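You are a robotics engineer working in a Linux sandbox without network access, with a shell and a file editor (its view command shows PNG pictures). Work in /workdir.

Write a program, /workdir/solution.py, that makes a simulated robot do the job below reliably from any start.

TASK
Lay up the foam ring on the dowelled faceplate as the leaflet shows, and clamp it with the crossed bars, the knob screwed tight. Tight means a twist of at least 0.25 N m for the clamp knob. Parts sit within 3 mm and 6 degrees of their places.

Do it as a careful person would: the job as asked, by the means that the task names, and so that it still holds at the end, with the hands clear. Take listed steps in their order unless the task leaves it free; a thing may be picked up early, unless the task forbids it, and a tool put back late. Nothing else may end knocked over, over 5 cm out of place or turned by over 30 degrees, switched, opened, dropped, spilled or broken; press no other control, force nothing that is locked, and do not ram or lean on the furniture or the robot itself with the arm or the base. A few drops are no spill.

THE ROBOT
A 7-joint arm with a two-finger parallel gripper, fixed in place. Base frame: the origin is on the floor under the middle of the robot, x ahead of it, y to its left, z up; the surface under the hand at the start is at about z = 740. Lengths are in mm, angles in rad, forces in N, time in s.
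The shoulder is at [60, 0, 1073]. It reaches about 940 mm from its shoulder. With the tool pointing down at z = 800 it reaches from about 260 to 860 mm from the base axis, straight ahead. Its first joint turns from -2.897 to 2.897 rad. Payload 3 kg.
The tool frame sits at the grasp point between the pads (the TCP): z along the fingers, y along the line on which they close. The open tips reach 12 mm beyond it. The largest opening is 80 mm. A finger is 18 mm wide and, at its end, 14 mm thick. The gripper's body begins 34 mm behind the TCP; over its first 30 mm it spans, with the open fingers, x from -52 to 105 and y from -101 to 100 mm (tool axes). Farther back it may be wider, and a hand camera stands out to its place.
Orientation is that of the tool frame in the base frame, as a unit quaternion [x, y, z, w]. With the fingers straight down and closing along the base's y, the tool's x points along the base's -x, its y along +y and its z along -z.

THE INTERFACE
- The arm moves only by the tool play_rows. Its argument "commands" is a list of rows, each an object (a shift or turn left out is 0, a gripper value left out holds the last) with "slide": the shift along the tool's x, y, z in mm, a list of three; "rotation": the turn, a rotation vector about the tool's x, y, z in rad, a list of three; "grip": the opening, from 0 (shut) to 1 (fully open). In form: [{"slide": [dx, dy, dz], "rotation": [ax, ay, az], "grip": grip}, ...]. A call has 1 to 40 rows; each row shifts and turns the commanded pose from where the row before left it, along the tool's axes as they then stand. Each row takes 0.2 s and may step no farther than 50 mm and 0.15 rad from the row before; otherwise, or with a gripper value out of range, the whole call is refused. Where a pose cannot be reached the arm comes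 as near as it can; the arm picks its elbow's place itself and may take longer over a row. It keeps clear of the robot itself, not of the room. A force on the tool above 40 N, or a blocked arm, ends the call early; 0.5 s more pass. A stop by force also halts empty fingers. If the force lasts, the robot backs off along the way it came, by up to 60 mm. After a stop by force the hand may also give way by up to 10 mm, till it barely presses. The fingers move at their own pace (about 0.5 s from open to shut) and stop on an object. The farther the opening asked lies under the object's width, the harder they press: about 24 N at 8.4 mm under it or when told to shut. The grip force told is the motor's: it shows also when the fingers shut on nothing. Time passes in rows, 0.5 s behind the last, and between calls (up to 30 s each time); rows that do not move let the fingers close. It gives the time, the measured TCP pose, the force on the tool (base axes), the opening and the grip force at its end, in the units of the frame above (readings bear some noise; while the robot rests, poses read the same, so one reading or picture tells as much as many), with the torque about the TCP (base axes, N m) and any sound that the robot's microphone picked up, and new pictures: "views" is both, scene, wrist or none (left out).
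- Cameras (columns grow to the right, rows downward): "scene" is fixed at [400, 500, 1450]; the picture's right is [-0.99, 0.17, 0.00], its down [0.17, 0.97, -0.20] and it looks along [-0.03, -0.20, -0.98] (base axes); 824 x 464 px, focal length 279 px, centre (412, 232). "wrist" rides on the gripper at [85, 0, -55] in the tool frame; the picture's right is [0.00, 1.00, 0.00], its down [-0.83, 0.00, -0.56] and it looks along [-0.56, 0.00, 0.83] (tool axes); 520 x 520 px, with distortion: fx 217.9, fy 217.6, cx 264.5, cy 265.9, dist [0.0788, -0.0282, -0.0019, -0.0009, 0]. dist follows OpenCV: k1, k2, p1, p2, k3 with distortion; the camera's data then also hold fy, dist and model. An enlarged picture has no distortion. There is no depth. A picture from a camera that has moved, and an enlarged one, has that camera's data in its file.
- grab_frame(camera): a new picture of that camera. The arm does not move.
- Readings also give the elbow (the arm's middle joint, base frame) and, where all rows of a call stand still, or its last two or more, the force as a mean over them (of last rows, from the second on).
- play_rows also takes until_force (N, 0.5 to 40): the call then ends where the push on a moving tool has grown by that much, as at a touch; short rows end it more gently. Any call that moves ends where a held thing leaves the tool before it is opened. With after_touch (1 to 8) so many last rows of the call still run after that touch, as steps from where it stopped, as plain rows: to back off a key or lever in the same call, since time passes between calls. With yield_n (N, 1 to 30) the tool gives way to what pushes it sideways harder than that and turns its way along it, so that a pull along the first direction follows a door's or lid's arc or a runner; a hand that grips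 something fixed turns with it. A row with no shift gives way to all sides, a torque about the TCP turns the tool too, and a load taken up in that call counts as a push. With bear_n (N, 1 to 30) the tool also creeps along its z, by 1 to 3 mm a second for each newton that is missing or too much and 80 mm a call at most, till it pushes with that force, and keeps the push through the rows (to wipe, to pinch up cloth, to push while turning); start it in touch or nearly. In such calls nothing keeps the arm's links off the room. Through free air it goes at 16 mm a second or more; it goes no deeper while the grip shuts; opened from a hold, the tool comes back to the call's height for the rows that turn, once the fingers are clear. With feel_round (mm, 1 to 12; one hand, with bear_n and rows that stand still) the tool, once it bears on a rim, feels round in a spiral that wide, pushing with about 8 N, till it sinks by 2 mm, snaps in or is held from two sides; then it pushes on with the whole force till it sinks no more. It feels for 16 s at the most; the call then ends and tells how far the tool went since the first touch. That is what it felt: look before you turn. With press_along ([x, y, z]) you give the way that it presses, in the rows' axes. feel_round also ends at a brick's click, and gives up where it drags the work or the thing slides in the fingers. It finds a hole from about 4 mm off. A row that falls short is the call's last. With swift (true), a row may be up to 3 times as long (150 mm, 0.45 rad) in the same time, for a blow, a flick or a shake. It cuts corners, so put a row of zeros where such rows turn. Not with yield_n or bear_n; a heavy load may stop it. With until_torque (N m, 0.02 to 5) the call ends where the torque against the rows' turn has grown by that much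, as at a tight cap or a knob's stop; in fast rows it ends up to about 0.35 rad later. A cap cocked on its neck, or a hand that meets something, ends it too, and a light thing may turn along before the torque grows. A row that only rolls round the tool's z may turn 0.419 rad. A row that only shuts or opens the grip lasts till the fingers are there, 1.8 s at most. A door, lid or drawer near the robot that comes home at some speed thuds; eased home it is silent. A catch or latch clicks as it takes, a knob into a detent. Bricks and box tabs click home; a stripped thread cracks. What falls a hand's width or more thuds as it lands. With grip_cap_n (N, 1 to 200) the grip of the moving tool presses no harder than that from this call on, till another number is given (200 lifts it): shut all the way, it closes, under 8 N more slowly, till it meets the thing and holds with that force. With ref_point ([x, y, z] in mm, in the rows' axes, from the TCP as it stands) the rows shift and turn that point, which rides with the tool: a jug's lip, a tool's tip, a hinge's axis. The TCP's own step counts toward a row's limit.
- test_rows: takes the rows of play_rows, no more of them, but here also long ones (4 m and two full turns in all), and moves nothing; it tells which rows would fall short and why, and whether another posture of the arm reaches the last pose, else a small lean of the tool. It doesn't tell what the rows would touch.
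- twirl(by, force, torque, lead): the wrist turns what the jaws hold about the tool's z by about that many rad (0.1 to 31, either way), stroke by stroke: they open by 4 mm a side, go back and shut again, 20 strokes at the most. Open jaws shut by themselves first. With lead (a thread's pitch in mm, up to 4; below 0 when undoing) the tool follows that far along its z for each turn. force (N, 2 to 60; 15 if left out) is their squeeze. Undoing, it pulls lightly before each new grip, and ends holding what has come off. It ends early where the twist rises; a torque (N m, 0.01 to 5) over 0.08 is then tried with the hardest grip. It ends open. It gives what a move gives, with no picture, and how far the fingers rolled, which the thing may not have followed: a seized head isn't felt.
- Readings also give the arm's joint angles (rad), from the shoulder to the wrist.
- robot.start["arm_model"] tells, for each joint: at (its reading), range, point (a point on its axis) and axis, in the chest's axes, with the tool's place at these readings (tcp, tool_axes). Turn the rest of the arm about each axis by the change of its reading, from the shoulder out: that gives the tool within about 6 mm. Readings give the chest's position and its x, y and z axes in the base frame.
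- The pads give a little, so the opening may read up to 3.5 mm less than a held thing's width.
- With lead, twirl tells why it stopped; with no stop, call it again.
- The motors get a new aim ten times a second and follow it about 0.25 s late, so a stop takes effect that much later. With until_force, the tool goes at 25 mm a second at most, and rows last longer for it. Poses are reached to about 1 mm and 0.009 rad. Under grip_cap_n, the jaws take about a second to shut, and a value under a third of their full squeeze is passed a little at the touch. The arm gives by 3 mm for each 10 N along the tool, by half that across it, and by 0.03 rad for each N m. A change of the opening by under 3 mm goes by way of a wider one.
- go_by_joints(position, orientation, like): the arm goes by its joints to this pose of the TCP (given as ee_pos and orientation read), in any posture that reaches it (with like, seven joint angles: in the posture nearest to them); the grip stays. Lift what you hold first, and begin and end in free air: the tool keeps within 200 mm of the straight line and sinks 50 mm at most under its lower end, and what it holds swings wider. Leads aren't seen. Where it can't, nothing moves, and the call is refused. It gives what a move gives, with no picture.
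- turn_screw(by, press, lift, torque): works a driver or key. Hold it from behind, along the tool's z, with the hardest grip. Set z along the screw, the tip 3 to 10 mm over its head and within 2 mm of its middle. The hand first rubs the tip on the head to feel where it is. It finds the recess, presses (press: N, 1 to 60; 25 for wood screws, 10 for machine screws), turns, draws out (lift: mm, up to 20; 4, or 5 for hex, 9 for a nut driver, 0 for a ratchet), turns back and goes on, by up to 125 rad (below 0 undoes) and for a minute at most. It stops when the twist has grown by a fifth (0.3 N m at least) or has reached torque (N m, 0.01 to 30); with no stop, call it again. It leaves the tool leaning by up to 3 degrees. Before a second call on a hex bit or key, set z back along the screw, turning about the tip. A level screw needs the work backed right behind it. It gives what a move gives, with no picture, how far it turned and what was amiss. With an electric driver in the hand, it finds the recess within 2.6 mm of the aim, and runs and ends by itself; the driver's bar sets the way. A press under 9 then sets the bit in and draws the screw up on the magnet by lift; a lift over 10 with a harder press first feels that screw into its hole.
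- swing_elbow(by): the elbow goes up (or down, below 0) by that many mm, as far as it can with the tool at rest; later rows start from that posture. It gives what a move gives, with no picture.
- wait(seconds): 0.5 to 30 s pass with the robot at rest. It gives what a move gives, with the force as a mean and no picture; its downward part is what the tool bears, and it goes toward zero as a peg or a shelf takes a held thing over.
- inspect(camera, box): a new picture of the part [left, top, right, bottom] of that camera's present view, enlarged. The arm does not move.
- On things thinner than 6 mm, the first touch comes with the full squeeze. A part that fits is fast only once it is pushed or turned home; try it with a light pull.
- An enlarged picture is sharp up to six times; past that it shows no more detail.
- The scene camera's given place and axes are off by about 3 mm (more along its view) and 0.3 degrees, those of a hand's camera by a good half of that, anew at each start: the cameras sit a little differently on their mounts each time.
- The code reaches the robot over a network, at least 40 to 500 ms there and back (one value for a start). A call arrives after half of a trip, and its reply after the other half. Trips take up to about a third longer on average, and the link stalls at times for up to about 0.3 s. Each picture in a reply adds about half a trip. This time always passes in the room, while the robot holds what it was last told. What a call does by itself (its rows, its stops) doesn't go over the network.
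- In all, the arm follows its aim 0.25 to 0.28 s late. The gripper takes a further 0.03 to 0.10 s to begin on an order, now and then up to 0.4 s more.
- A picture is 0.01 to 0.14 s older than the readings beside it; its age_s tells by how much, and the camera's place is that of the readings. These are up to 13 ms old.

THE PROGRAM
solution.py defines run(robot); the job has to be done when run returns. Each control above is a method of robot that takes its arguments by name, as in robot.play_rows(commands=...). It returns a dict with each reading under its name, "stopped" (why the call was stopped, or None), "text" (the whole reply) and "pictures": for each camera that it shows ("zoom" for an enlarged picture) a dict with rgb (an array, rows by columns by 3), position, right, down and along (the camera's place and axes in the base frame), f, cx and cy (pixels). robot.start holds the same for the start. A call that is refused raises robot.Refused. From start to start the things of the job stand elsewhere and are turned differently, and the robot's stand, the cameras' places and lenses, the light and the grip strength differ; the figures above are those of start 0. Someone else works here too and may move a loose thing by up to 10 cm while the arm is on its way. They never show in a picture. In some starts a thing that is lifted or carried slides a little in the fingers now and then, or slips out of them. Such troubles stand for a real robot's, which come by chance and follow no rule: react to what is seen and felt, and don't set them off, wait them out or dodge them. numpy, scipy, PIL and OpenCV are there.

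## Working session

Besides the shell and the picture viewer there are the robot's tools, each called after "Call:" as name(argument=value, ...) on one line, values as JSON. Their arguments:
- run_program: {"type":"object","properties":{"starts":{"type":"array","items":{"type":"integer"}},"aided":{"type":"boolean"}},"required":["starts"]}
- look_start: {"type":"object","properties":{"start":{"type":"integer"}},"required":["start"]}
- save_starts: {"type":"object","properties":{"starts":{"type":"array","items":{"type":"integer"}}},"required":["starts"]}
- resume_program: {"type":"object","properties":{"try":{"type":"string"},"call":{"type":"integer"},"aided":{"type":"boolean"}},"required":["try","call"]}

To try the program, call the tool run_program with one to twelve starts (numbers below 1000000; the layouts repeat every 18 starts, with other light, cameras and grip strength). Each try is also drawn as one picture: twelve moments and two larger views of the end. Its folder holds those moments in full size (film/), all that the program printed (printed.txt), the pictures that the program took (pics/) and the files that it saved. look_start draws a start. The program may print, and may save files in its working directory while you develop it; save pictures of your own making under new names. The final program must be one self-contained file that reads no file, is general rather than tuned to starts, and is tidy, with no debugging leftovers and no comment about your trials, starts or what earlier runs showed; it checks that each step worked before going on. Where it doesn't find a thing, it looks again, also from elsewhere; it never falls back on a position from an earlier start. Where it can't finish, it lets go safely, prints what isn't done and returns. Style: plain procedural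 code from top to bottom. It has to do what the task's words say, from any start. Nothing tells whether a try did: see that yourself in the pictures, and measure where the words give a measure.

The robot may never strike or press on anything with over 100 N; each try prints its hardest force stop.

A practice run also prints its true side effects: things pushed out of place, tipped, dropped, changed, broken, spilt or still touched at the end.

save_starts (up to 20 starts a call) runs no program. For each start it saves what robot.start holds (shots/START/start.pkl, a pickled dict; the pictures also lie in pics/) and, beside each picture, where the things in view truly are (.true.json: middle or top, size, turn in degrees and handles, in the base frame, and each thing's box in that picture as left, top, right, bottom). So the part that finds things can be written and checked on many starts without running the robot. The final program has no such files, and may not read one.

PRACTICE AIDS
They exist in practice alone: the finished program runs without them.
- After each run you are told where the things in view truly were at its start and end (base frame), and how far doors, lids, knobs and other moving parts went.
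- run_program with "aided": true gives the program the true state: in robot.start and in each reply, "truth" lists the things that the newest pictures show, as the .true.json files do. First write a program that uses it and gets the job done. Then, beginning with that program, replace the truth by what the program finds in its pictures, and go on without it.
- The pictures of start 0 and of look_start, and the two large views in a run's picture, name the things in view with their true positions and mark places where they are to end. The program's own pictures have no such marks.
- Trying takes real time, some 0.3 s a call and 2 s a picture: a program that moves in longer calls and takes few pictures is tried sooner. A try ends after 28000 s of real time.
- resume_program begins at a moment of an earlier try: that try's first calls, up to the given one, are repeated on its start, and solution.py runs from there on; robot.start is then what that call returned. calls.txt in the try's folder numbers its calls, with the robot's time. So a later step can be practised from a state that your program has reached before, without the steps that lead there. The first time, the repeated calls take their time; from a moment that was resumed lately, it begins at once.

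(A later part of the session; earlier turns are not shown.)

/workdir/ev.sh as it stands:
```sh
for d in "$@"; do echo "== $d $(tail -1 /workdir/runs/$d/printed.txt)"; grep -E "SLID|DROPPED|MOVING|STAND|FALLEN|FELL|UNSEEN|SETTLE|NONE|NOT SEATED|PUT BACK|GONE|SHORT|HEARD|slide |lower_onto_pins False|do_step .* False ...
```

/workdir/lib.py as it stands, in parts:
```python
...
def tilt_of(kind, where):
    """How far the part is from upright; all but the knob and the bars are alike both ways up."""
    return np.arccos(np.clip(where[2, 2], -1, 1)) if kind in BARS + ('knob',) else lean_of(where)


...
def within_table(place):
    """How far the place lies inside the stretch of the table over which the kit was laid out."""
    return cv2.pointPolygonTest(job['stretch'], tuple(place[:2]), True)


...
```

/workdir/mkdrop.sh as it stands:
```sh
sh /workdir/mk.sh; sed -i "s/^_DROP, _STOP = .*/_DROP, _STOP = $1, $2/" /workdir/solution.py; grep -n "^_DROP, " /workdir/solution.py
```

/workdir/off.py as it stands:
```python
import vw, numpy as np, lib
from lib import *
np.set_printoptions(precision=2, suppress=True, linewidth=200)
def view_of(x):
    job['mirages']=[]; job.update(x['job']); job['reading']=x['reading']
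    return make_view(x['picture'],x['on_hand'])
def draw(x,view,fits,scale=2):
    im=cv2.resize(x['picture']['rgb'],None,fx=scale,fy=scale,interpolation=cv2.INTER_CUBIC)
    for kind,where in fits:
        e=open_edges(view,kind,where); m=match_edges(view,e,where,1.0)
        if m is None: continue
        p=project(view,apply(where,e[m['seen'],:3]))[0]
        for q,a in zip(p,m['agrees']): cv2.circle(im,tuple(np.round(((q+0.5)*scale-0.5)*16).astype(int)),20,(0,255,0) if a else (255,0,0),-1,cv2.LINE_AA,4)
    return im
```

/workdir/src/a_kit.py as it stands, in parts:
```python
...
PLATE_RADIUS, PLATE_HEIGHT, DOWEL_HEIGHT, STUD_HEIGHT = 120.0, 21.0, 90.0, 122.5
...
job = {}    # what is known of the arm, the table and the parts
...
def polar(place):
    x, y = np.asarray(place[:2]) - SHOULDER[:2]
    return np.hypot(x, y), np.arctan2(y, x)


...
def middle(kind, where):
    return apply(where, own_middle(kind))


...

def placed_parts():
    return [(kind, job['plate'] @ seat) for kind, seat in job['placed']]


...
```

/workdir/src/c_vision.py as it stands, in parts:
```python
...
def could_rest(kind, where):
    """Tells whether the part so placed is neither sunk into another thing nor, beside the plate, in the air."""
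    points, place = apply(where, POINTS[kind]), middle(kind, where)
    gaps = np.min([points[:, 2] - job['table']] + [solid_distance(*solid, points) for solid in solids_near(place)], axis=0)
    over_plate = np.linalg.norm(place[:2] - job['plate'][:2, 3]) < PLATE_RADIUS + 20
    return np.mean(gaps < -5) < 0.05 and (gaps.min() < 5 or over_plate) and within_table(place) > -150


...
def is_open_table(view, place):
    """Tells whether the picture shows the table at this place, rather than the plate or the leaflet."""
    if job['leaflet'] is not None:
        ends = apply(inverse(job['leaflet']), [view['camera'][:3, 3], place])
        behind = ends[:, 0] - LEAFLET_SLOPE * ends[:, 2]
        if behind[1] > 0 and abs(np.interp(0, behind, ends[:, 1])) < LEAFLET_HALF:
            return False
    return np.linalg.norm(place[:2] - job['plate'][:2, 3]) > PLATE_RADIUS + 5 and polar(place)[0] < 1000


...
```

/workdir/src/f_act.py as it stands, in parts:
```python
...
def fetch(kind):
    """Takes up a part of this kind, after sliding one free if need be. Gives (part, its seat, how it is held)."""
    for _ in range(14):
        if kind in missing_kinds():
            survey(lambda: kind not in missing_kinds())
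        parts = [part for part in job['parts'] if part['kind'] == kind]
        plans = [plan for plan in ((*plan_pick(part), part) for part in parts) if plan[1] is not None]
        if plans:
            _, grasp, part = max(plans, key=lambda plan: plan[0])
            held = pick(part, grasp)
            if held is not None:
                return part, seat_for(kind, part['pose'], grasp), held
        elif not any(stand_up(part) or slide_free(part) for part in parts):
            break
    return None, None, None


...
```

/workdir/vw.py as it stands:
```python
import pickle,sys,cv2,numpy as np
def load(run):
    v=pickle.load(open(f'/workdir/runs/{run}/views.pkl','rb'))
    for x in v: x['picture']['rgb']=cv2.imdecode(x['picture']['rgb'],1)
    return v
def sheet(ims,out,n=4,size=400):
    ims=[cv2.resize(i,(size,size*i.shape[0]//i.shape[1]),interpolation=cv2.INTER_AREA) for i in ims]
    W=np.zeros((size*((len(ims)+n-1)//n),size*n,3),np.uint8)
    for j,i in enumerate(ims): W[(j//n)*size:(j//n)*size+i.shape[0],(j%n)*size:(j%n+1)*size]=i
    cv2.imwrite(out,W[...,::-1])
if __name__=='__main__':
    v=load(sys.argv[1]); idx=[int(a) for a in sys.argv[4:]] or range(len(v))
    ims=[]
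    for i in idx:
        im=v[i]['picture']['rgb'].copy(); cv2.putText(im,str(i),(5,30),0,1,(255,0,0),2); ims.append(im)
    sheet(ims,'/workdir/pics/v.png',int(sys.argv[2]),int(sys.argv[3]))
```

Call:
run_program(starts=[11,13,16])

```text
start 11: the program ran to its end; ended at 92 s after 41 calls; force stops 0; side effects: none; picture: runs/027_start11/film.png
truly, at the start (base frame, mm): green foam segment middle [561.0, 49.0, 752.0], turned -48.0 degrees; green foam segment middle [754.0, -2.0, 752.0], turned -47.0 degrees; green foam segment middle [181.0, -314.0, 752.0], turned 136.0 degrees; green foam segment middle [458.0, -333.0, 752.0], turned 135.0 degrees; cream foam segment middle [636.0, 128.0, 752.0], turned -42.0 degrees; cream foam segment middle [845.0, 39.0, 752.0], turned -51.0 degrees; cream foam segment middle [317.0, -199.0, 752.0], turned 141.0 degrees; cream foam segment middle [371.0, -385.0, 752.0], turned 134.0 degrees; pink foam segment middle [679.0, 210.0, 752.0], turned -40.0 degrees; pink foam segment middle [699.0, -82.0, 752.0], turned -46.0 degrees; pink foam segment middle [247.0, -259.0, 752.0], turned 138.0 degrees; pink foam segment middle [309.0, -435.0, 752.0], turned 138.0 degrees; centre prop middle [627.0, -197.0, 777.0], turned -17.0 degrees; plain clamp bar middle [892.0, 155.0, 750.0], turned 107.0 degrees; blue clamp bar middle [134.0, -476.0, 750.0], turned 24.0 degrees; thick washer middle [554.0, -318.0, 745.0], turned -137.0 degrees
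truly, at the end (base frame, mm): green foam segment middle [561.0, 49.0, 752.0], turned -48.0 degrees; green foam segment middle [754.0, -2.0, 752.0], turned -47.0 degrees; green foam segment middle [181.0, -314.0, 752.0], turned 136.0 degrees; green foam segment middle [458.0, -333.0, 752.0], turned 135.0 degrees; cream foam segment middle [636.0, 128.0, 752.0], turned -42.0 degrees; cream foam segment middle [845.0, 39.0, 752.0], turned -51.0 degrees; cream foam segment middle [317.0, -199.0, 752.0], turned 141.0 degrees; cream foam segment middle [371.0, -385.0, 752.0], turned 134.0 degrees; pink foam segment middle [679.0, 210.0, 752.0], turned -40.0 degrees; pink foam segment middle [699.0, -82.0, 752.0], turned -46.0 degrees; pink foam segment middle [247.0, -259.0, 752.0], turned 138.0 degrees; pink foam segment middle [309.0, -435.0, 752.0], turned 138.0 degrees; centre prop middle [481.0, -113.0, 799.0], turned -16.0 degrees; plain clamp bar middle [892.0, 155.0, 750.0], turned 107.0 degrees; blue clamp bar middle [134.0, -476.0, 750.0], turned 24.0 degrees; thick washer middle [554.0, -318.0, 745.0], turned -137.0 degrees
Not done: green, green, green, green, cream, cream, cream, cream, pink, pink, pink, pink, plain, blue, washer, knob
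cpu 16 views 15 placed 1

start 13: the program ran to its end; ended at 120 s after 60 calls; force stops 0; side effects: none; picture: runs/027_start13/film.png
truly, at the start (base frame, mm): green foam segment middle [172.0, 444.0, 752.0], turned 50.0 degrees; green foam segment middle [247.0, 651.0, 752.0], turned 45.0 degrees; green foam segment middle [622.0, 73.0, 752.0], turned -113.0 degrees; green foam segment middle [574.0, 335.0, 752.0], turned -127.0 degrees; cream foam segment middle [42.0, 505.0, 752.0], turned 129.0 degrees; cream foam segment middle [101.0, 628.0, 752.0], turned 43.0 degrees; cream foam segment middle [439.0, 211.0, 752.0], turned -134.0 degrees; cream foam segment middle [681.0, 289.0, 752.0], turned -133.0 degrees; pink foam segment middle [23.0, 785.0, 752.0], turned 47.0 degrees; pink foam segment middle [310.0, 579.0, 752.0], turned 40.0 degrees; pink foam segment middle [489.0, 127.0, 752.0], turned -138.0 degrees; pink foam segment middle [780.0, 221.0, 752.0], turned 50.0 degrees; centre prop middle [335.0, 744.0, 777.0], turned 88.0 degrees; plain clamp bar middle [67.0, 697.0, 750.0], turned 45.0 degrees; blue clamp bar middle [773.0, 25.0, 750.0], turned -152.0 degrees; thick washer middle [432.0, 539.0, 745.0], turned -174.0 degrees
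truly, at the end (base frame, mm): green foam segment middle [172.0, 444.0, 752.0], turned 50.0 degrees; green foam segment middle [247.0, 651.0, 752.0], turned 45.0 degrees; green foam segment middle [574.0, 335.0, 752.0], turned -127.0 degrees; cream foam segment middle [42.0, 505.0, 752.0], turned 129.0 degrees; cream foam segment middle [101.0, 628.0, 752.0], turned 43.0 degrees; cream foam segment middle [439.0, 211.0, 752.0], turned -134.0 degrees; cream foam segment middle [681.0, 289.0, 752.0], turned -133.0 degrees; pink foam segment middle [23.0, 785.0, 752.0], turned 47.0 degrees; pink foam segment middle [310.0, 579.0, 752.0], turned 40.0 degrees; pink foam segment middle [489.0, 127.0, 752.0], turned -138.0 degrees; pink foam segment middle [780.0, 221.0, 752.0], turned 50.0 degrees; centre prop middle [361.0, 374.0, 799.0], turned 133.0 degrees; plain clamp bar middle [67.0, 697.0, 750.0], turned 45.0 degrees; blue clamp bar middle [773.0, 25.0, 750.0], turned -152.0 degrees; thick washer middle [432.0, 539.0, 745.0], turned -174.0 degrees; clamp knob middle [549.0, 500.0, 754.0], turned -137.0 degrees
Not done: green, green, green, green, cream, cream, cream, cream, pink, pink, pink, pink, plain, blue, washer, knob
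cpu 12 views 15 placed 1

start 16: the program ran to its end; ended at 175 s after 80 calls; force stops 0; side effects: none; picture: runs/027_start16/film.png
truly, at the start (base frame, mm): green foam segment middle [615.0, 151.0, 752.0], turned -47.0 degrees; green foam segment middle [814.0, 67.0, 752.0], turned -44.0 degrees; green foam segment middle [246.0, -245.0, 752.0], turned 134.0 degrees; green foam segment middle [505.0, -258.0, 752.0], turned 138.0 degrees; cream foam segment middle [693.0, 198.0, 752.0], turned -43.0 degrees; cream foam segment middle [886.0, 125.0, 752.0], turned -45.0 degrees; cream foam segment middle [385.0, -129.0, 752.0], turned 145.0 degrees; cream foam segment middle [427.0, -309.0, 752.0], turned 131.0 degrees; pink foam segment middle [745.0, 258.0, 752.0], turned -47.0 degrees; pink foam segment middle [778.0, -22.0, 752.0], turned -52.0 degrees; pink foam segment middle [313.0, -182.0, 752.0], turned 136.0 degrees; pink foam segment middle [397.0, -458.0, 752.0], turned 113.0 degrees; centre prop middle [724.0, -97.0, 777.0], turned -138.0 degrees; plain clamp bar middle [902.0, 244.0, 750.0], turned -64.0 degrees; blue clamp bar middle [163.0, -350.0, 750.0], turned -90.0 degrees; thick washer middle [636.0, -176.0, 745.0], turned 134.0 degrees
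truly, at the end (base frame, mm): green foam segment middle [615.0, 151.0, 752.0], turned -47.0 degrees; green foam segment middle [814.0, 67.0, 752.0], turned -44.0 degrees; green foam segment middle [246.0, -245.0, 752.0], turned 134.0 degrees; green foam segment middle [505.0, -258.0, 752.0], turned 138.0 degrees; cream foam segment middle [693.0, 198.0, 752.0], turned -43.0 degrees; cream foam segment middle [886.0, 125.0, 752.0], turned -45.0 degrees; cream foam segment middle [385.0, -129.0, 752.0], turned 145.0 degrees; cream foam segment middle [427.0, -309.0, 752.0], turned 131.0 degrees; pink foam segment middle [745.0, 258.0, 752.0], turned -47.0 degrees; pink foam segment middle [778.0, -22.0, 752.0], turned -52.0 degrees; pink foam segment middle [313.0, -182.0, 752.0], turned 136.0 degrees; pink foam segment middle [397.0, -458.0, 752.0], turned 113.0 degrees; centre prop middle [551.0, -42.0, 799.0], turned -140.0 degrees; plain clamp bar middle [902.0, 244.0, 750.0], turned -64.0 degrees; blue clamp bar middle [163.0, -350.0, 750.0], turned -90.0 degrees; thick washer middle [636.0, -176.0, 745.0], turned 134.0 degrees
Not done: green, green, green, green, cream, cream, cream, cream, pink, pink, pink, pink, plain, blue, washer, knob
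cpu 37 views 24 placed 1
```

```bash
cd /workdir; N=30 W=160 bash ev.sh 027_start11 027_start13 027_start16 | grep -v -E "HEARD|FELL False"
```

```text
== 027_start11 cpu 16 views 15 placed 1
== 027_start13 cpu 12 views 15 placed 1
  43   90.2 lower_onto_pins False entry 936.1 z 859.9 err [ 0.07 -0.04 46.26] rot [-1.38  1.09  4.2 ] F [-0.7, 4.2, -0.5]
== 027_start16 cpu 37 views 24 placed 1
  30   68.9 follow SHORT z 986.5 err [ 0.93 -1.37  2.19] rot [ 6.28 -0.72 -0.4 ] F [0.3, 0.1, 0.4] | stopped in row 5: the held thing left the tool; th
  39   81.1 find_parts FALLEN prop [(array([780.46, -85.77, 757.81]), 1.57, 0.69)]
  58  129.2 find_parts FALLEN prop [(array([ 251.24, -454.8 ,  815.81]), 0.0, 0.93)]
  58  129.2 stand_up STAND UP tilt 1.57 True
```

```bash
cd /workdir && python3 - <<'E'
p='src/f_act.py'; s=open(p).read()
s=s.replace('''        parts = [part for part in job['parts'] if part['kind'] == kind]
        plans''','''        parts = [part for part in job['parts'] if part['kind'] == kind]
        parts = [part for part in parts if is_over_plate(middle(kind, part['pose']), 0)] or parts
        plans''')
open(p,'w').write(s)
p='src/c_vision.py'; s=open(p).read()
s=s.replace('''    over_plate = np.linalg.norm(place[:2] - job['plate'][:2, 3]) < PLATE_RADIUS + 20
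    return np.mean(gaps < -5) < 0.05 and (gaps.min() < 5 or over_plate) and within_table(place) > -150''','''    return np.mean(gaps < -5) < 0.05 and (gaps.min() < 5 or is_over_plate(place, 20)) and within_table(place) > -150''')
s=s.replace("    return np.linalg.norm(place[:2] - job['plate'][:2, 3]) > PLATE_RADIUS + 5 and polar(place)[0] < 1000","    return not is_over_plate(place, 5) and polar(place)[0] < 1000")
open(p,'w').write(s)
p='src/a_kit.py'; s=open(p).read()
s=s.replace("def placed_parts(","""def is_over_plate(place, margin):
    return np.linalg.norm(place[:2] - job['plate'][:2, 3]) < PLATE_RADIUS + margin


def placed_parts(""")
open(p,'w').write(s)
E
sh mkdrop.sh "[('cream',0),('pink',0.15),('plain',0),('blue',0),('washer',0),('knob',0)]" 99
```

```text
1642:_DROP, _STOP = [('cream',0),('pink',0.15),('plain',0),('blue',0),('washer',0),('knob',0)], 99
```

Call:
run_program(starts=[10,12,17,4])

```text
start 10: the program ran to its end; ended at 1432 s after 730 calls; force stops 1, the hardest at 40 N; side effects: blank low was dropped, not set down; blank high was dropped, not set down; blank cream2 was dropped, not set down; blank pink3 was dropped, not set down; picture: runs/028_start10/film.png
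truly, at the start (base frame, mm): green foam segment middle [248.0, 460.0, 752.0], turned 47.0 degrees; green foam segment middle [320.0, 648.0, 752.0], turned 43.0 degrees; green foam segment middle [654.0, 53.0, 752.0], turned -124.0 degrees; green foam segment middle [671.0, 348.0, 752.0], turned 52.0 degrees; cream foam segment middle [158.0, 532.0, 752.0], turned 41.0 degrees; cream foam segment middle [266.0, 714.0, 752.0], turned 43.0 degrees; cream foam segment middle [547.0, 222.0, 752.0], turned -135.0 degrees; cream foam segment middle [742.0, 269.0, 752.0], turned -131.0 degrees; pink foam segment middle [21.0, 606.0, 752.0], turned -49.0 degrees; pink foam segment middle [370.0, 576.0, 752.0], turned 49.0 degrees; pink foam segment middle [571.0, 136.0, 752.0], turned -134.0 degrees; pink foam segment middle [746.0, -45.0, 752.0], turned 62.0 degrees; centre prop middle [413.0, 723.0, 777.0], turned 83.0 degrees; plain clamp bar middle [92.0, 740.0, 750.0], turned 95.0 degrees; blue clamp bar middle [880.0, 138.0, 750.0], turned -5.0 degrees; thick washer middle [534.0, 561.0, 745.0], turned 37.0 degrees
truly, at the end (base frame, mm): green foam segment middle [354.0, 375.0, 774.0], turned 90.0 degrees; green foam segment middle [508.0, 374.0, 774.0], turned -90.0 degrees; green foam segment middle [432.0, 297.0, 774.0], turned -180.0 degrees; green foam segment middle [431.0, 452.0, 774.0], turned 0.0 degrees; cream foam segment middle [377.0, 322.0, 799.0], turned 135.0 degrees; cream foam segment middle [378.0, 428.0, 799.0], turned 45.0 degrees; cream foam segment middle [484.0, 428.0, 799.0], turned -45.0 degrees; cream foam segment middle [484.0, 321.0, 799.0], turned -135.0 degrees; pink foam segment middle [505.0, 375.0, 824.0], turned -90.0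 degrees; pink foam segment middle [358.0, 375.0, 824.0], turned 90.0 degrees; pink foam segment middle [431.0, 301.0, 824.0], turned 180.0 degrees; pink foam segment middle [431.0, 448.0, 824.0], turned 0.0 degrees; centre prop middle [432.0, 376.0, 799.0], turned 173.0 degrees; plain clamp bar middle [432.0, 375.0, 847.0], turned 135.0 degrees; blue clamp bar middle [432.0, 375.0, 847.0], turned -135.0 degrees; thick washer middle [431.0, 376.0, 862.0], turned 83.0 degrees
Not done: knob
cpu 1394 views 176 placed 16

start 12: the program ran to its end; ended at 1422 s after 612 calls; force stops 2, the hardest at 40 N; side effects: blank cream1 was dropped, not set down; blank high was dropped, not set down; blank low was dropped, not set down; blank pink0 was dropped, not set down; picture: runs/028_start12/film.png
truly, at the start (base frame, mm): green foam segment middle [488.0, -336.0, 752.0], turned -91.0 degrees; green foam segment middle [580.0, -532.0, 752.0], turned -88.0 degrees; green foam segment middle [-47.0, -354.0, 752.0], turned 90.0 degrees; green foam segment middle [136.0, -522.0, 752.0], turned 88.0 degrees; cream foam segment middle [593.0, -353.0, 752.0], turned -96.0 degrees; cream foam segment middle [662.0, -535.0, 752.0], turned -92.0 degrees; cream foam segment middle [129.0, -321.0, 752.0], turned 92.0 degrees; cream foam segment middle [40.0, -535.0, 752.0], turned 89.0 degrees; pink foam segment middle [825.0, -405.0, 752.0], turned -86.0 degrees; pink foam segment middle [496.0, -535.0, 752.0], turned -92.0 degrees; pink foam segment middle [41.0, -345.0, 752.0], turned 91.0 degrees; pink foam segment middle [-51.0, -576.0, 752.0], turned -77.0 degrees; centre prop middle [413.0, -650.0, 777.0], turned 174.0 degrees; plain clamp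 bar middle [743.0, -471.0, 750.0], turned -88.0 degrees; blue clamp bar middle [-200.0, -404.0, 750.0], turned -164.0 degrees; thick washer middle [397.0, -583.0, 745.0], turned 106.0 degrees
truly, at the end (base frame, mm): green foam segment middle [256.0, -365.0, 774.0], turned 45.0 degrees; green foam segment middle [364.0, -365.0, 774.0], turned -45.0 degrees; green foam segment middle [255.0, -475.0, 774.0], turned 135.0 degrees; green foam segment middle [364.0, -474.0, 774.0], turned -135.0 degrees; cream foam segment middle [386.0, -420.0, 799.0], turned -90.0 degrees; cream foam segment middle [310.0, -344.0, 799.0], turned 0.0 degrees; cream foam segment middle [310.0, -495.0, 799.0], turned -180.0 degrees; cream foam segment middle [235.0, -420.0, 799.0], turned 90.0 degrees; pink foam segment middle [361.0, -369.0, 824.0], turned -45.0 degrees; pink foam segment middle [258.0, -369.0, 824.0], turned 45.0 degrees; pink foam segment middle [258.0, -472.0, 824.0], turned 135.0 degrees; pink foam segment middle [362.0, -472.0, 824.0], turned -135.0 degrees; centre prop middle [310.0, -420.0, 799.0], turned 126.0 degrees; plain clamp bar middle [310.0, -420.0, 847.0], turned 180.0 degrees; blue clamp bar middle [311.0, -420.0, 847.0], turned 90.0 degrees; thick washer middle [309.0, -420.0, 862.0], turned -29.0 degrees
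Not done: knob
cpu 1587 views 144 placed 16

start 17: the program ran to its end; ended at 1725 s after 689 calls; force stops 2, the hardest at 40 N; side effects: blank pink2 was dropped, not set down; blank cream2 was dropped, not set down; blank low was dropped, not set down; blank high was dropped, not set down; picture: runs/028_start17/film.png
truly, at the start (base frame, mm): green foam segment middle [251.0, 367.0, 752.0], turned 46.0 degrees; green foam segment middle [320.0, 578.0, 752.0], turned 43.0 degrees; green foam segment middle [691.0, 4.0, 752.0], turned -150.0 degrees; green foam segment middle [647.0, 251.0, 752.0], turned -136.0 degrees; cream foam segment middle [191.0, 445.0, 752.0], turned 47.0 degrees; cream foam segment middle [282.0, 725.0, 752.0], turned 152.0 degrees; cream foam segment middle [513.0, 134.0, 752.0], turned -140.0 degrees; cream foam segment middle [704.0, 188.0, 752.0], turned -134.0 degrees; pink foam segment middle [134.0, 509.0, 752.0], turned 49.0 degrees; pink foam segment middle [401.0, 507.0, 752.0], turned 44.0 degrees; pink foam segment middle [571.0, 65.0, 752.0], turned -134.0 degrees; pink foam segment middle [800.0, 144.0, 752.0], turned -148.0 degrees; centre prop middle [577.0, 454.0, 777.0], turned -36.0 degrees; plain clamp bar middle [63.0, 661.0, 750.0], turned -66.0 degrees; blue clamp bar middle [804.0, -30.0, 750.0], turned 38.0 degrees; thick washer middle [405.0, 676.0, 745.0], turned -148.0 degrees
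truly, at the end (base frame, mm): 
Not done: knob
cpu 1569 views 168 placed 16

start 4: the program ran to its end; ended at 1324 s after 667 calls; force stops 1, the hardest at 40 N; side effects: blank low was dropped, not set down; blank cream2 was dropped, not set down; blank high was dropped, not set down; blank pink1 was dropped, not set down; picture: runs/028_start4/film.png
truly, at the start (base frame, mm): green foam segment middle [399.0, 451.0, 752.0], turned -3.0 degrees; green foam segment middle [650.0, 545.0, 752.0], turned 13.0 degrees; green foam segment middle [400.0, -94.0, 752.0], turned -179.0 degrees; green foam segment middle [590.0, 42.0, 752.0], turned 178.0 degrees; cream foam segment middle [417.0, 538.0, 752.0], turned 0.0 degrees; cream foam segment middle [656.0, 651.0, 752.0], turned -4.0 degrees; cream foam segment middle [392.0, 83.0, 752.0], turned 178.0 degrees; cream foam segment middle [589.0, -41.0, 752.0], turned 178.0 degrees; pink foam segment middle [455.0, 636.0, 752.0], turned 5.0 degrees; pink foam segment middle [585.0, 433.0, 752.0], turned 3.0 degrees; pink foam segment middle [415.0, -13.0, 752.0], turned -177.0 degrees; pink foam segment middle [595.0, -172.0, 752.0], turned -95.0 degrees; centre prop middle [661.0, 237.0, 777.0], turned -92.0 degrees; plain clamp bar middle [421.0, 726.0, 750.0], turned -166.0 degrees; blue clamp bar middle [425.0, -240.0, 750.0], turned 75.0 degrees; thick washer middle [712.0, 93.0, 745.0], turned -18.0 degrees
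truly, at the end (base frame, mm): green foam segment middle [415.0, 206.0, 774.0], turned 135.0 degrees; green foam segment middle [416.0, 315.0, 774.0], turned 45.0 degrees; green foam segment middle [525.0, 206.0, 774.0], turned -135.0 degrees; green foam segment middle [525.0, 315.0, 774.0], turned -45.0 degrees; cream foam segment middle [470.0, 185.0, 799.0], turned 180.0 degrees; cream foam segment middle [545.0, 260.0, 799.0], turned -90.0 degrees; cream foam segment middle [395.0, 260.0, 799.0], turned 90.0 degrees; cream foam segment middle [470.0, 335.0, 799.0], turned 0.0 degrees; pink foam segment middle [418.0, 208.0, 824.0], turned 135.0 degrees; pink foam segment middle [418.0, 312.0, 824.0], turned 45.0 degrees; pink foam segment middle [522.0, 208.0, 824.0], turned -134.0 degrees; pink foam segment middle [521.0, 312.0, 824.0], turned -45.0 degrees; centre prop middle [470.0, 260.0, 799.0], turned -46.0 degrees; plain clamp bar middle [471.0, 260.0, 847.0], turned 90.0 degrees; blue clamp bar middle [471.0, 260.0, 847.0], turned 0.0 degrees; thick washer middle [470.0, 259.0, 862.0], turned 27.0 degrees
Not done: knob
cpu 1098 views 153 placed 16
```

```bash
cd /workdir; N=50 W=150 bash ev.sh 028_start10 028_start12 028_start17 028_start4 | grep -v -E "HEARD|FELL False"
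```

```text
== 028_start10 cpu 1394 views 176 placed 16
 138  219.3 DROPPED at [534.5 201.9 934. ]
 147  232.3 find_parts FALLEN cream [(array([743.17, 267.92, 765.63]), 0.0, 0.9), (array([548.39, 220.13, 765.63]), 0.0, 0.87)]
 248  374.1 DROPPED at [685.7  12.5 934.4]
 257  389.3 find_parts FALLEN pink [(array([572.62, 134.19, 765.63]), 0.0, 0.88), (array([690.56,  10.54, 765.63]), 0.0, 0.83)]
 292  445.7 follow SHORT z 933.2 err [-0.76  0.2  -0.93] rot [-0.51  6.3  -0.  ] F [0.3, 0.8, 0.6] | stopped in row 4: the held thing left the tool; t
 301  458.1 find_parts FALLEN pink [(array([690.35,  10.6 , 765.63]), 0.0, 0.97), (array([575.78, 132.82, 765.63]), 0.0, 0.93)]
 349  534.1 lower_onto_pins False entry 873.6 z 868.3 err [-0.24  0.07 34.69] rot [-0.97  1.09  2.68] F [0.0, -2.3, 0.4]
 352  536.5 fit_held SLID pink shift [-2.6  -0.03  1.85] turn [0.52 3.91 2.3 ] met 0.97
 395  593.5 DROPPED at [ 87.  781.1 929.2]
 404  609.6 find_parts FALLEN plain [(array([ 89.25, 739.2 , 760.63]), 0.0, 0.93)]
 436  660.7 DROPPED at [829.6 142.7 928. ]
 445  677.3 find_parts FALLEN blue [(array([877.94, 138.39, 760.63]), 0.0, 0.94)]
 457  716.5 fit_held SLID blue shift [0.21 0.49 0.26] turn [-0.01 -2.49 -0.07] met 0.77
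 478  745.4 DROPPED at [532.1 560.9 920.6]
 487  757.7 find_parts FALLEN washer [(array([531.1 , 561.08, 750.63]), 0.0, 0.84)]
 518  828.9 DROPPED at [614.9 458.7 937.5]
 527  841.3 find_parts FALLEN knob [(array([688.21, 434.62, 740.63]), 3.14, 0.86)]
 539  859.2 fit_held NONE
 545  873.2 put_back PUT BACK
 550  878.9 find_parts FALLEN knob [(array([689.32, 436.89, 740.63]), 3.14, 0.79)]
 557  903.0 find_parts FALLEN knob [(array([689.08, 436.47, 740.63]), 3.14, 0.86)]
 557  903.0 look_closely GONE knob
 557  903.0 plan_moving MOVING False
 557  903.0 stand_up STAND UP tilt 3.14 False
 566  946.9 slide knob [-10.61  10.61   0.  ] lean 0.00
 571  953.8 find_parts FALLEN knob [(array([684.5 , 443.21, 740.63]), 3.14, 0.88)]
 571  953.8 look_closely GONE knob
 571  953.8 plan_moving MOVING False
 571  953.8 stand_up STAND UP tilt 3.14 False
 580  998.0 slide knob [-10.61  10.61   0.  ] lean 0.00
 585 1004.8 find_parts FALLEN knob [(array([674.86, 453.07, 740.63]), 3.14, 0.89)]
 585 1004.8 look_closely GONE knob
 585 1004.8 plan_moving MOVING False
 585 1004.8 stand_up STAND UP tilt 3.14 False
 594 1048.8 slide knob [-10.61  10.61   0.  ] lean 0.00
 604 1063.2 fit_held NONE
 610 1078.5 put_back PUT BACK
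== 028_start12 cpu 1587 views 144 placed 16
 144  258.9 DROPPED at [ 664.2 -500.2  934.7]
 153  274.2 find_parts FALLEN cream [(array([ 595.3 , -352.45,  765.66]), 0.0, 0.91), (array([ 664.4 , -534.42,  765.66]), 0.0, 0.88)]
 250  438.7 DROPPED at [ 736.1 -381.5  934. ]
 259  457.7 find_parts FALLEN pink [(array([ 497.7 , -534.47,  765.66]), 0.0, 0.99), (array([ 734.13, -419.05,  784.15]), 0.02, 0.99)]
 354  610.8 find_parts FALLEN plain []
 356  618.0 find_parts FALLEN plain [(array([ 742.53, -470.77,  760.66]), 0.0, 1.0)]
 366  642.9 DROPPED at [ 745.1 -414.4  928.8]
 375  661.3 find_parts FALLEN plain [(array([ 745.96, -470.57,  760.66]), 0.0, 0.98)]
 409  723.9 DROPPED at [-163.1 -389.9  929.6]
 418  741.4 find_parts FALLEN blue [(array([-203.37, -401.31,  760.66]), 0.0, 0.9)]
 452  820.0 DROPPED at [ 395.3 -583.2  919.4]
 461  837.6 find_parts FALLEN washer [(array([ 585.86, -856.13,  756.66]), 1.33, 1.0), (array([ 394.97, -582.87,  750.66]), 0.0, 0.84)]
 497  914.9 DROPPED at [ 246.1 -616.1  939. ]
 506  930.9 find_parts FALLEN knob []
 508  933.5 find_parts FALLEN knob []
 510  937.9 find_parts FALLEN knob [(array([ 209.43, -569.5 ,  740.66]), 3.14, 0.85)]
 510  937.9 plan_moving MOVING False
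 510  937.9 stand_up STAND UP tilt 3.14 False
 519  990.5 slide knob [15.  0.  0.] lean 0.00
 524 1004.4 find_parts FALLEN knob [(array([ 223.21, -569.36,  740.66]), 3.14, 0.89)]
 524 1004.4 look_closely GONE knob
 524 1004.4 plan_moving MOVING False
 524 1004.4 stand_up STAND UP tilt 3.14 False
 529 1049.1 follow SHORT z 780.2 err [-7.4 -0.5  0.8] rot [ 1.23 -1.58  0.  ] F [-0.2, 1.0, 0.5] | stopped in row 3: the force on the tool passed its
 533 1057.2 slide knob [15.  0.  0.] lean 0.00
 538 1070.8 find_parts FALLEN knob [(array([ 226.1 , -570.69,  740.66]), 3.14, 0.89)]
 538 1070.8 look_closely GONE knob
 538 1070.8 plan_moving MOVING False
 538 1070.8 stand_up STAND UP tilt 3.14 False
 543 1115.1 follow SHORT z 781.0 err [-7.1  0.1  1.7] rot [-1.24  1.57  0.  ] F [-0.4, 0.1, 0.3] | stopped in row 3: the force on the tool passed its
 547 1123.5 slide knob [15.  0.  0.] lean 0.00
 552 1137.7 find_parts FALLEN knob [(array([ 228.  , -572.16,  740.66]), 3.14, 0.88)]
 552 1137.7 look_closely GONE knob
 552 1137.7 plan_moving MOVING False
 552 1137.7 stand_up STAND UP tilt 3.14 False
 561 1190.2 slide knob [15.  0.  0.] lean 0.00
 566 1204.0 find_parts FALLEN knob [(array([ 241.69, -572.71,  740.66]), 3.14, 0.85)]
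 566 1204.0 look_closely GONE knob
== 028_start17 cpu 1569 views 168 placed 16
 150  273.2 DROPPED at [499.9 113.8 933.4]
 159  289.3 find_parts FALLEN cream [(array([705.28, 185.39, 765.38]), 0.0, 0.94), (array([515.08, 129.99, 765.38]), 0.0, 0.84)]
 216  397.9 fit_held SLID cream shift [-0.75 -1.3   2.98] turn [ 0.03 -0.01  0.25] met 0.98
 267  476.0 DROPPED at [568.1  92.1 932.7]
 276  492.2 find_parts FALLEN pink [(array([800.98, 141.48, 765.38]), 0.0, 0.99), (array([563.9 ,  94.79, 765.38]), 0.0, 0.92)]
 369  659.4 DROPPED at [ 47.3 697.7 928.9]
 378  678.9 find_parts FALLEN plain [(array([ 64.1 , 659.53, 760.38]), 0.0, 1.0)]
 411  739.9 DROPPED at [839.1  -4.8 929.9]
 420  758.8 find_parts FALLEN blue [(array([805.87, -31.36, 760.38]), 0.0, 0.88)]
 453  831.6 DROPPED at [406.8 676.9 919.9]
 462  848.7 find_parts FALLEN washer [(array([409.1 , 682.09, 750.38]), 0.0, 0.78)]
 496  938.0 DROPPED at [656.4 362.6 936.9]
 505  953.8 find_parts FALLEN knob [(array([648.4 , 392.67, 762.38]), 1.57, 0.68)]
 507  961.1 plan_moving MOVING True
 524  999.4 find_parts FALLEN knob []
 524  999.4 stand_up STAND UP tilt 1.57 True
 526 1008.2 find_parts FALLEN knob []
 529 1022.8 find_parts FALLEN knob []
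 531 1040.1 find_parts FALLEN knob []
 533 1055.6 find_parts FALLEN knob []
 535 1060.4 find_parts FALLEN knob []
 537 1069.9 find_parts FALLEN knob []
 539 1078.3 find_parts FALLEN knob [(array([-27.48, 670.  , 762.38]), 1.57, 0.75)]
 556 1130.4 find_parts FALLEN knob [(array([-23.55, 655.52, 771.27]), 0.33, 0.9)]
 556 1130.4 stand_up STAND UP tilt 1.58 True
 567 1167.8 follow SHORT z 936.6 err [ 1.75  1.25 -0.28] rot [ 2.    0.08 -0.05] F [-0.1, 0.1, 0.6] | stopped in row 4: the held thing left the tool; 
 576 1185.6 find_parts FALLEN knob [(array([-48.95, 590.59, 768.38]), 0.0, 0.71)]
 583 1203.6 find_parts FALLEN knob []
 583 1203.6 look_closely GONE knob
 585 1215.7 find_parts FALLEN knob []
 587 1229.4 find_parts FALLEN knob [(array([-43.35, 589.27, 768.38]), 0.0, 0.74)]
 592 1245.1 find_parts FALLEN knob []
 592 1245.1 look_closely GONE knob
 594 1262.8 find_parts FALLEN knob []
 596 1275.5 find_parts FALLEN knob [(array([-50.18, 590.6 , 740.38]), 3.14, 0.96)]
 596 1275.5 plan_moving MOVING False
== 028_start4 cpu 1098 views 153 placed 16
 143  230.0 DROPPED at [391.2  73.2 935.4]
 152  246.0 find_parts FALLEN cream [(array([391.52,  79.12, 765.69]), 0.0, 1.0), (array([589.78, -43.24, 765.69]), 0.0, 0.89)]
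 228  381.2 slide cream [-70.71 -70.71   0.  ] lean 0.60
 259  429.3 DROPPED at [554.6 419.4 934.5]
 268  442.1 find_parts FALLEN pink [(array([455.11, 638.56, 765.69]), 0.0, 1.0), (array([555.26, 412.96, 765.69]), 0.0, 0.99)]
 374  606.8 DROPPED at [380.8 715.6 929.3]
 383  624.5 find_parts FALLEN plain [(array([421.66, 725.5 , 760.69]), 0.0, 0.99)]
 416  680.2 DROPPED at [ 436.2 -201.9  929.9]
 425  696.1 find_parts FALLEN blue [(array([ 426.07, -242.22,  760.69]), 0.0, 0.9)]
 459  762.7 DROPPED at [711.6  90.2 918.2]
 468  776.6 find_parts FALLEN washer [(array([712.8 ,  89.95, 750.69]), 0.0, 0.85)]
 494  815.0 find_parts FALLEN knob [(array([634.1 , 170.52, 768.69]), 0.0, 0.85)]
 504  845.0 DROPPED at [634.2 168.6 939.6]
 513  859.0 find_parts FALLEN knob [(array([723.32, 206.38, 740.69]), 3.14, 0.86)]
 525  877.9 fit_held NONE
 532  894.6 put_back PUT BACK
 537  900.5 find_parts FALLEN knob []
 539  910.6 find_parts FALLEN knob [(array([722.16, 205.15, 740.69]), 3.14, 0.93)]
 539  910.6 plan_moving MOVING False
 539  910.6 stand_up STAND UP tilt 3.14 False
 544  950.6 follow SHORT z 780.1 err [-4.7  0.4  0.7] rot [0.22 1.99 0.  ] F [0.6, 0.3, 0.5] | stopped in row 3: the force on the tool passed its
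 548  955.3 slide knob [15.  0.  0.] lean 0.00
 548  955.3 plan_moving MOVING False
 548  955.3 stand_up STAND UP tilt 3.14 False
 553  992.9 find_parts FALLEN knob [(array([726.51, 204.42, 740.69]), 3.14, 0.88)]
 553  992.9 look_closely GONE knob
 553  992.9 slide knob [ 5.74 13.86  0.  ] lean 0.00
 553  992.9 plan_moving MOVING False
 553  992.9 stand_up STAND UP tilt 3.14 False
 562 1038.0 slide knob [10.61 10.61  0.  ] lean 0.00
 569 1046.7 find_parts FALLEN knob [(array([735.72, 213.52, 740.69]), 3.14, 0.83)]
 569 1046.7 look_closely GONE knob
 569 1046.7 plan_moving MOVING False
 569 1046.7 stand_up STAND UP tilt 3.14 False
 578 1091.3 slide knob [ 0. 15.  0.] lean 0.00
 588 1107.4 fit_held NONE
 594 1123.3 put_back PUT BACK
 599 1129.2 find_parts FALLEN knob []
```

```bash
cd /workdir && awk '/DROPPED at \[656/{f=1} f' runs/028_start17/log.txt | grep -E "VIEW|pick|set_grip|SHORT|HEARD" | cut -c1-130 | head -52; awk '/DROPPED at \[614/{f=1} f' runs/028_start10/log.txt | grep -E "VIEW" | head -8
```

```text
 497  941.1 set_grip 52.0 -> 51.6
 501  947.0 VIEW 108 fell_on_pins
 503  950.1 VIEW 109 look_over
 505  953.8 VIEW 110 look_over
 507  961.1 VIEW 111 look_over
 509  966.7 VIEW 112 look_closely
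 513  975.4 set_grip 0.0 -> 42.6
 514  975.4 VIEW 113 first_hold
 514  975.4 pick knob True lean 1.15 turn 1.23 r 706
 519  991.1 set_grip 52.0 -> 51.8
 524  999.4 VIEW 114 look_over
 526 1008.2 VIEW 115 look_over
 529 1022.8 VIEW 116 look_over
 531 1040.1 VIEW 117 look_over
 533 1055.6 VIEW 118 look_over
 535 1060.4 VIEW 119 look_over
 537 1069.9 VIEW 120 look_over
 539 1078.3 VIEW 121 look_over
 541 1095.7 VIEW 122 look_closely
 545 1104.0 set_grip 0.0 -> 42.6
 546 1104.0 VIEW 123 first_hold
 546 1104.0 pick knob True lean 1.15 turn 3.13 r 667
 551 1120.3 set_grip 52.0 -> 52.4
 556 1130.4 VIEW 124 look_over
 558 1147.8 VIEW 125 look_closely
 558 1147.8 pick knob False lean 0.13 turn 0.83 r 662
 561 1156.0 VIEW 126 look_closely
 565 1164.5 set_grip 0.0 -> 43.4
 566 1164.5 VIEW 127 first_hold
 566 1164.5 pick knob True lean 0.00 turn -1.61 r 662
 567 1164.5 HEARD thud
 567 1167.8 follow SHORT z 936.6 err [ 1.75  1.25 -0.28] rot [ 2.    0.08 -0.05] F [-0.1, 0.1, 0.6] | stopped in row 4: the held t
 568 1169.1 set_grip 52.0 -> 52.2
 572 1177.0 VIEW 128 fell_on_pins
 574 1180.1 VIEW 129 look_over
 576 1185.6 VIEW 130 look_over
 578 1191.8 VIEW 131 look_over
 580 1197.2 VIEW 132 look_closely
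 583 1203.6 VIEW 133 look_over
 583 1203.6 pick knob False lean 0.00 turn -1.49 r 600
 585 1215.7 VIEW 134 look_over
 587 1229.4 VIEW 135 look_over
 589 1238.6 VIEW 136 look_closely
 592 1245.1 VIEW 137 look_over
 592 1245.1 pick knob False lean 0.00 turn -1.48 r 598
 594 1262.8 VIEW 138 look_over
 596 1275.5 VIEW 139 look_over
 598 1310.2 VIEW 140 look_closely
 601 1318.7 follow SHORT z 780.3 err [-3.41 -1.41  1.  ] rot [-3.06  2.57  2.82] F [-0.9, 0.5, 0.9] | stopped in row 3: the force 
 604 1321.9 VIEW 141 look_over
 606 1327.1 VIEW 142 look_closely
 609 1333.4 VIEW 143 look_over
 523  836.3 VIEW 116 fell_on_pins
 525  838.6 VIEW 117 look_over
 527  841.3 VIEW 118 look_over
 529  844.8 VIEW 119 look_over
 531  847.9 VIEW 120 look_closely
 536  854.5 VIEW 121 first_hold
 539  859.2 VIEW 122 bring_onto_pins
 548  877.6 VIEW 123 look_over
```

```bash
cd /workdir && python3 - <<'E'
from off import *
ims=[]
V=vw.load('028_start17')
for i in (112,122,125,126,132,140):
    x=V[i]; v=view_of(x); v['solids']=[]
    f=max(x['fits'],key=lambda f:f[3]); print(i,f[3],tilt_of('knob',f[2]),f[2][:3,3])
    ims.append(draw(x,v,[('knob',f[2])]))
V=vw.load('028_start10')
for i in (120,121): 
    x=V[i]; v=view_of(x); v['solids']=[]
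    f=max(x['fits'],key=lambda f:f[3]); print(i,f[3],tilt_of('knob',f[2]),f[2][:3,3]); ims.append(draw(x,v,[('knob',f[2])]))
vw.sheet(ims,'pics/v.png',4,450)
E
```

```text
112 0.719626168224299 1.579082502940022 [648.92 393.23 762.16]
122 0.8351648351648352 1.5762110497556454 [-27.55 668.76 761.43]
125 0.8125 0.05247285410669843 [-23.15 657.11 768.48]
126 0.8723404255319149 0.05247285410669843 [-23.48 657.17 768.48]
132 0.4 0.0 [-49.76 590.37 768.38]
140 0.7222222222222222 3.123143635825582 [-50.34 589.8  741.26]
120 0.5957446808510638 0.0 [682.24 430.7  768.63]
121 0.35135135135135137 0.0 [682.47 430.34 768.63]
```

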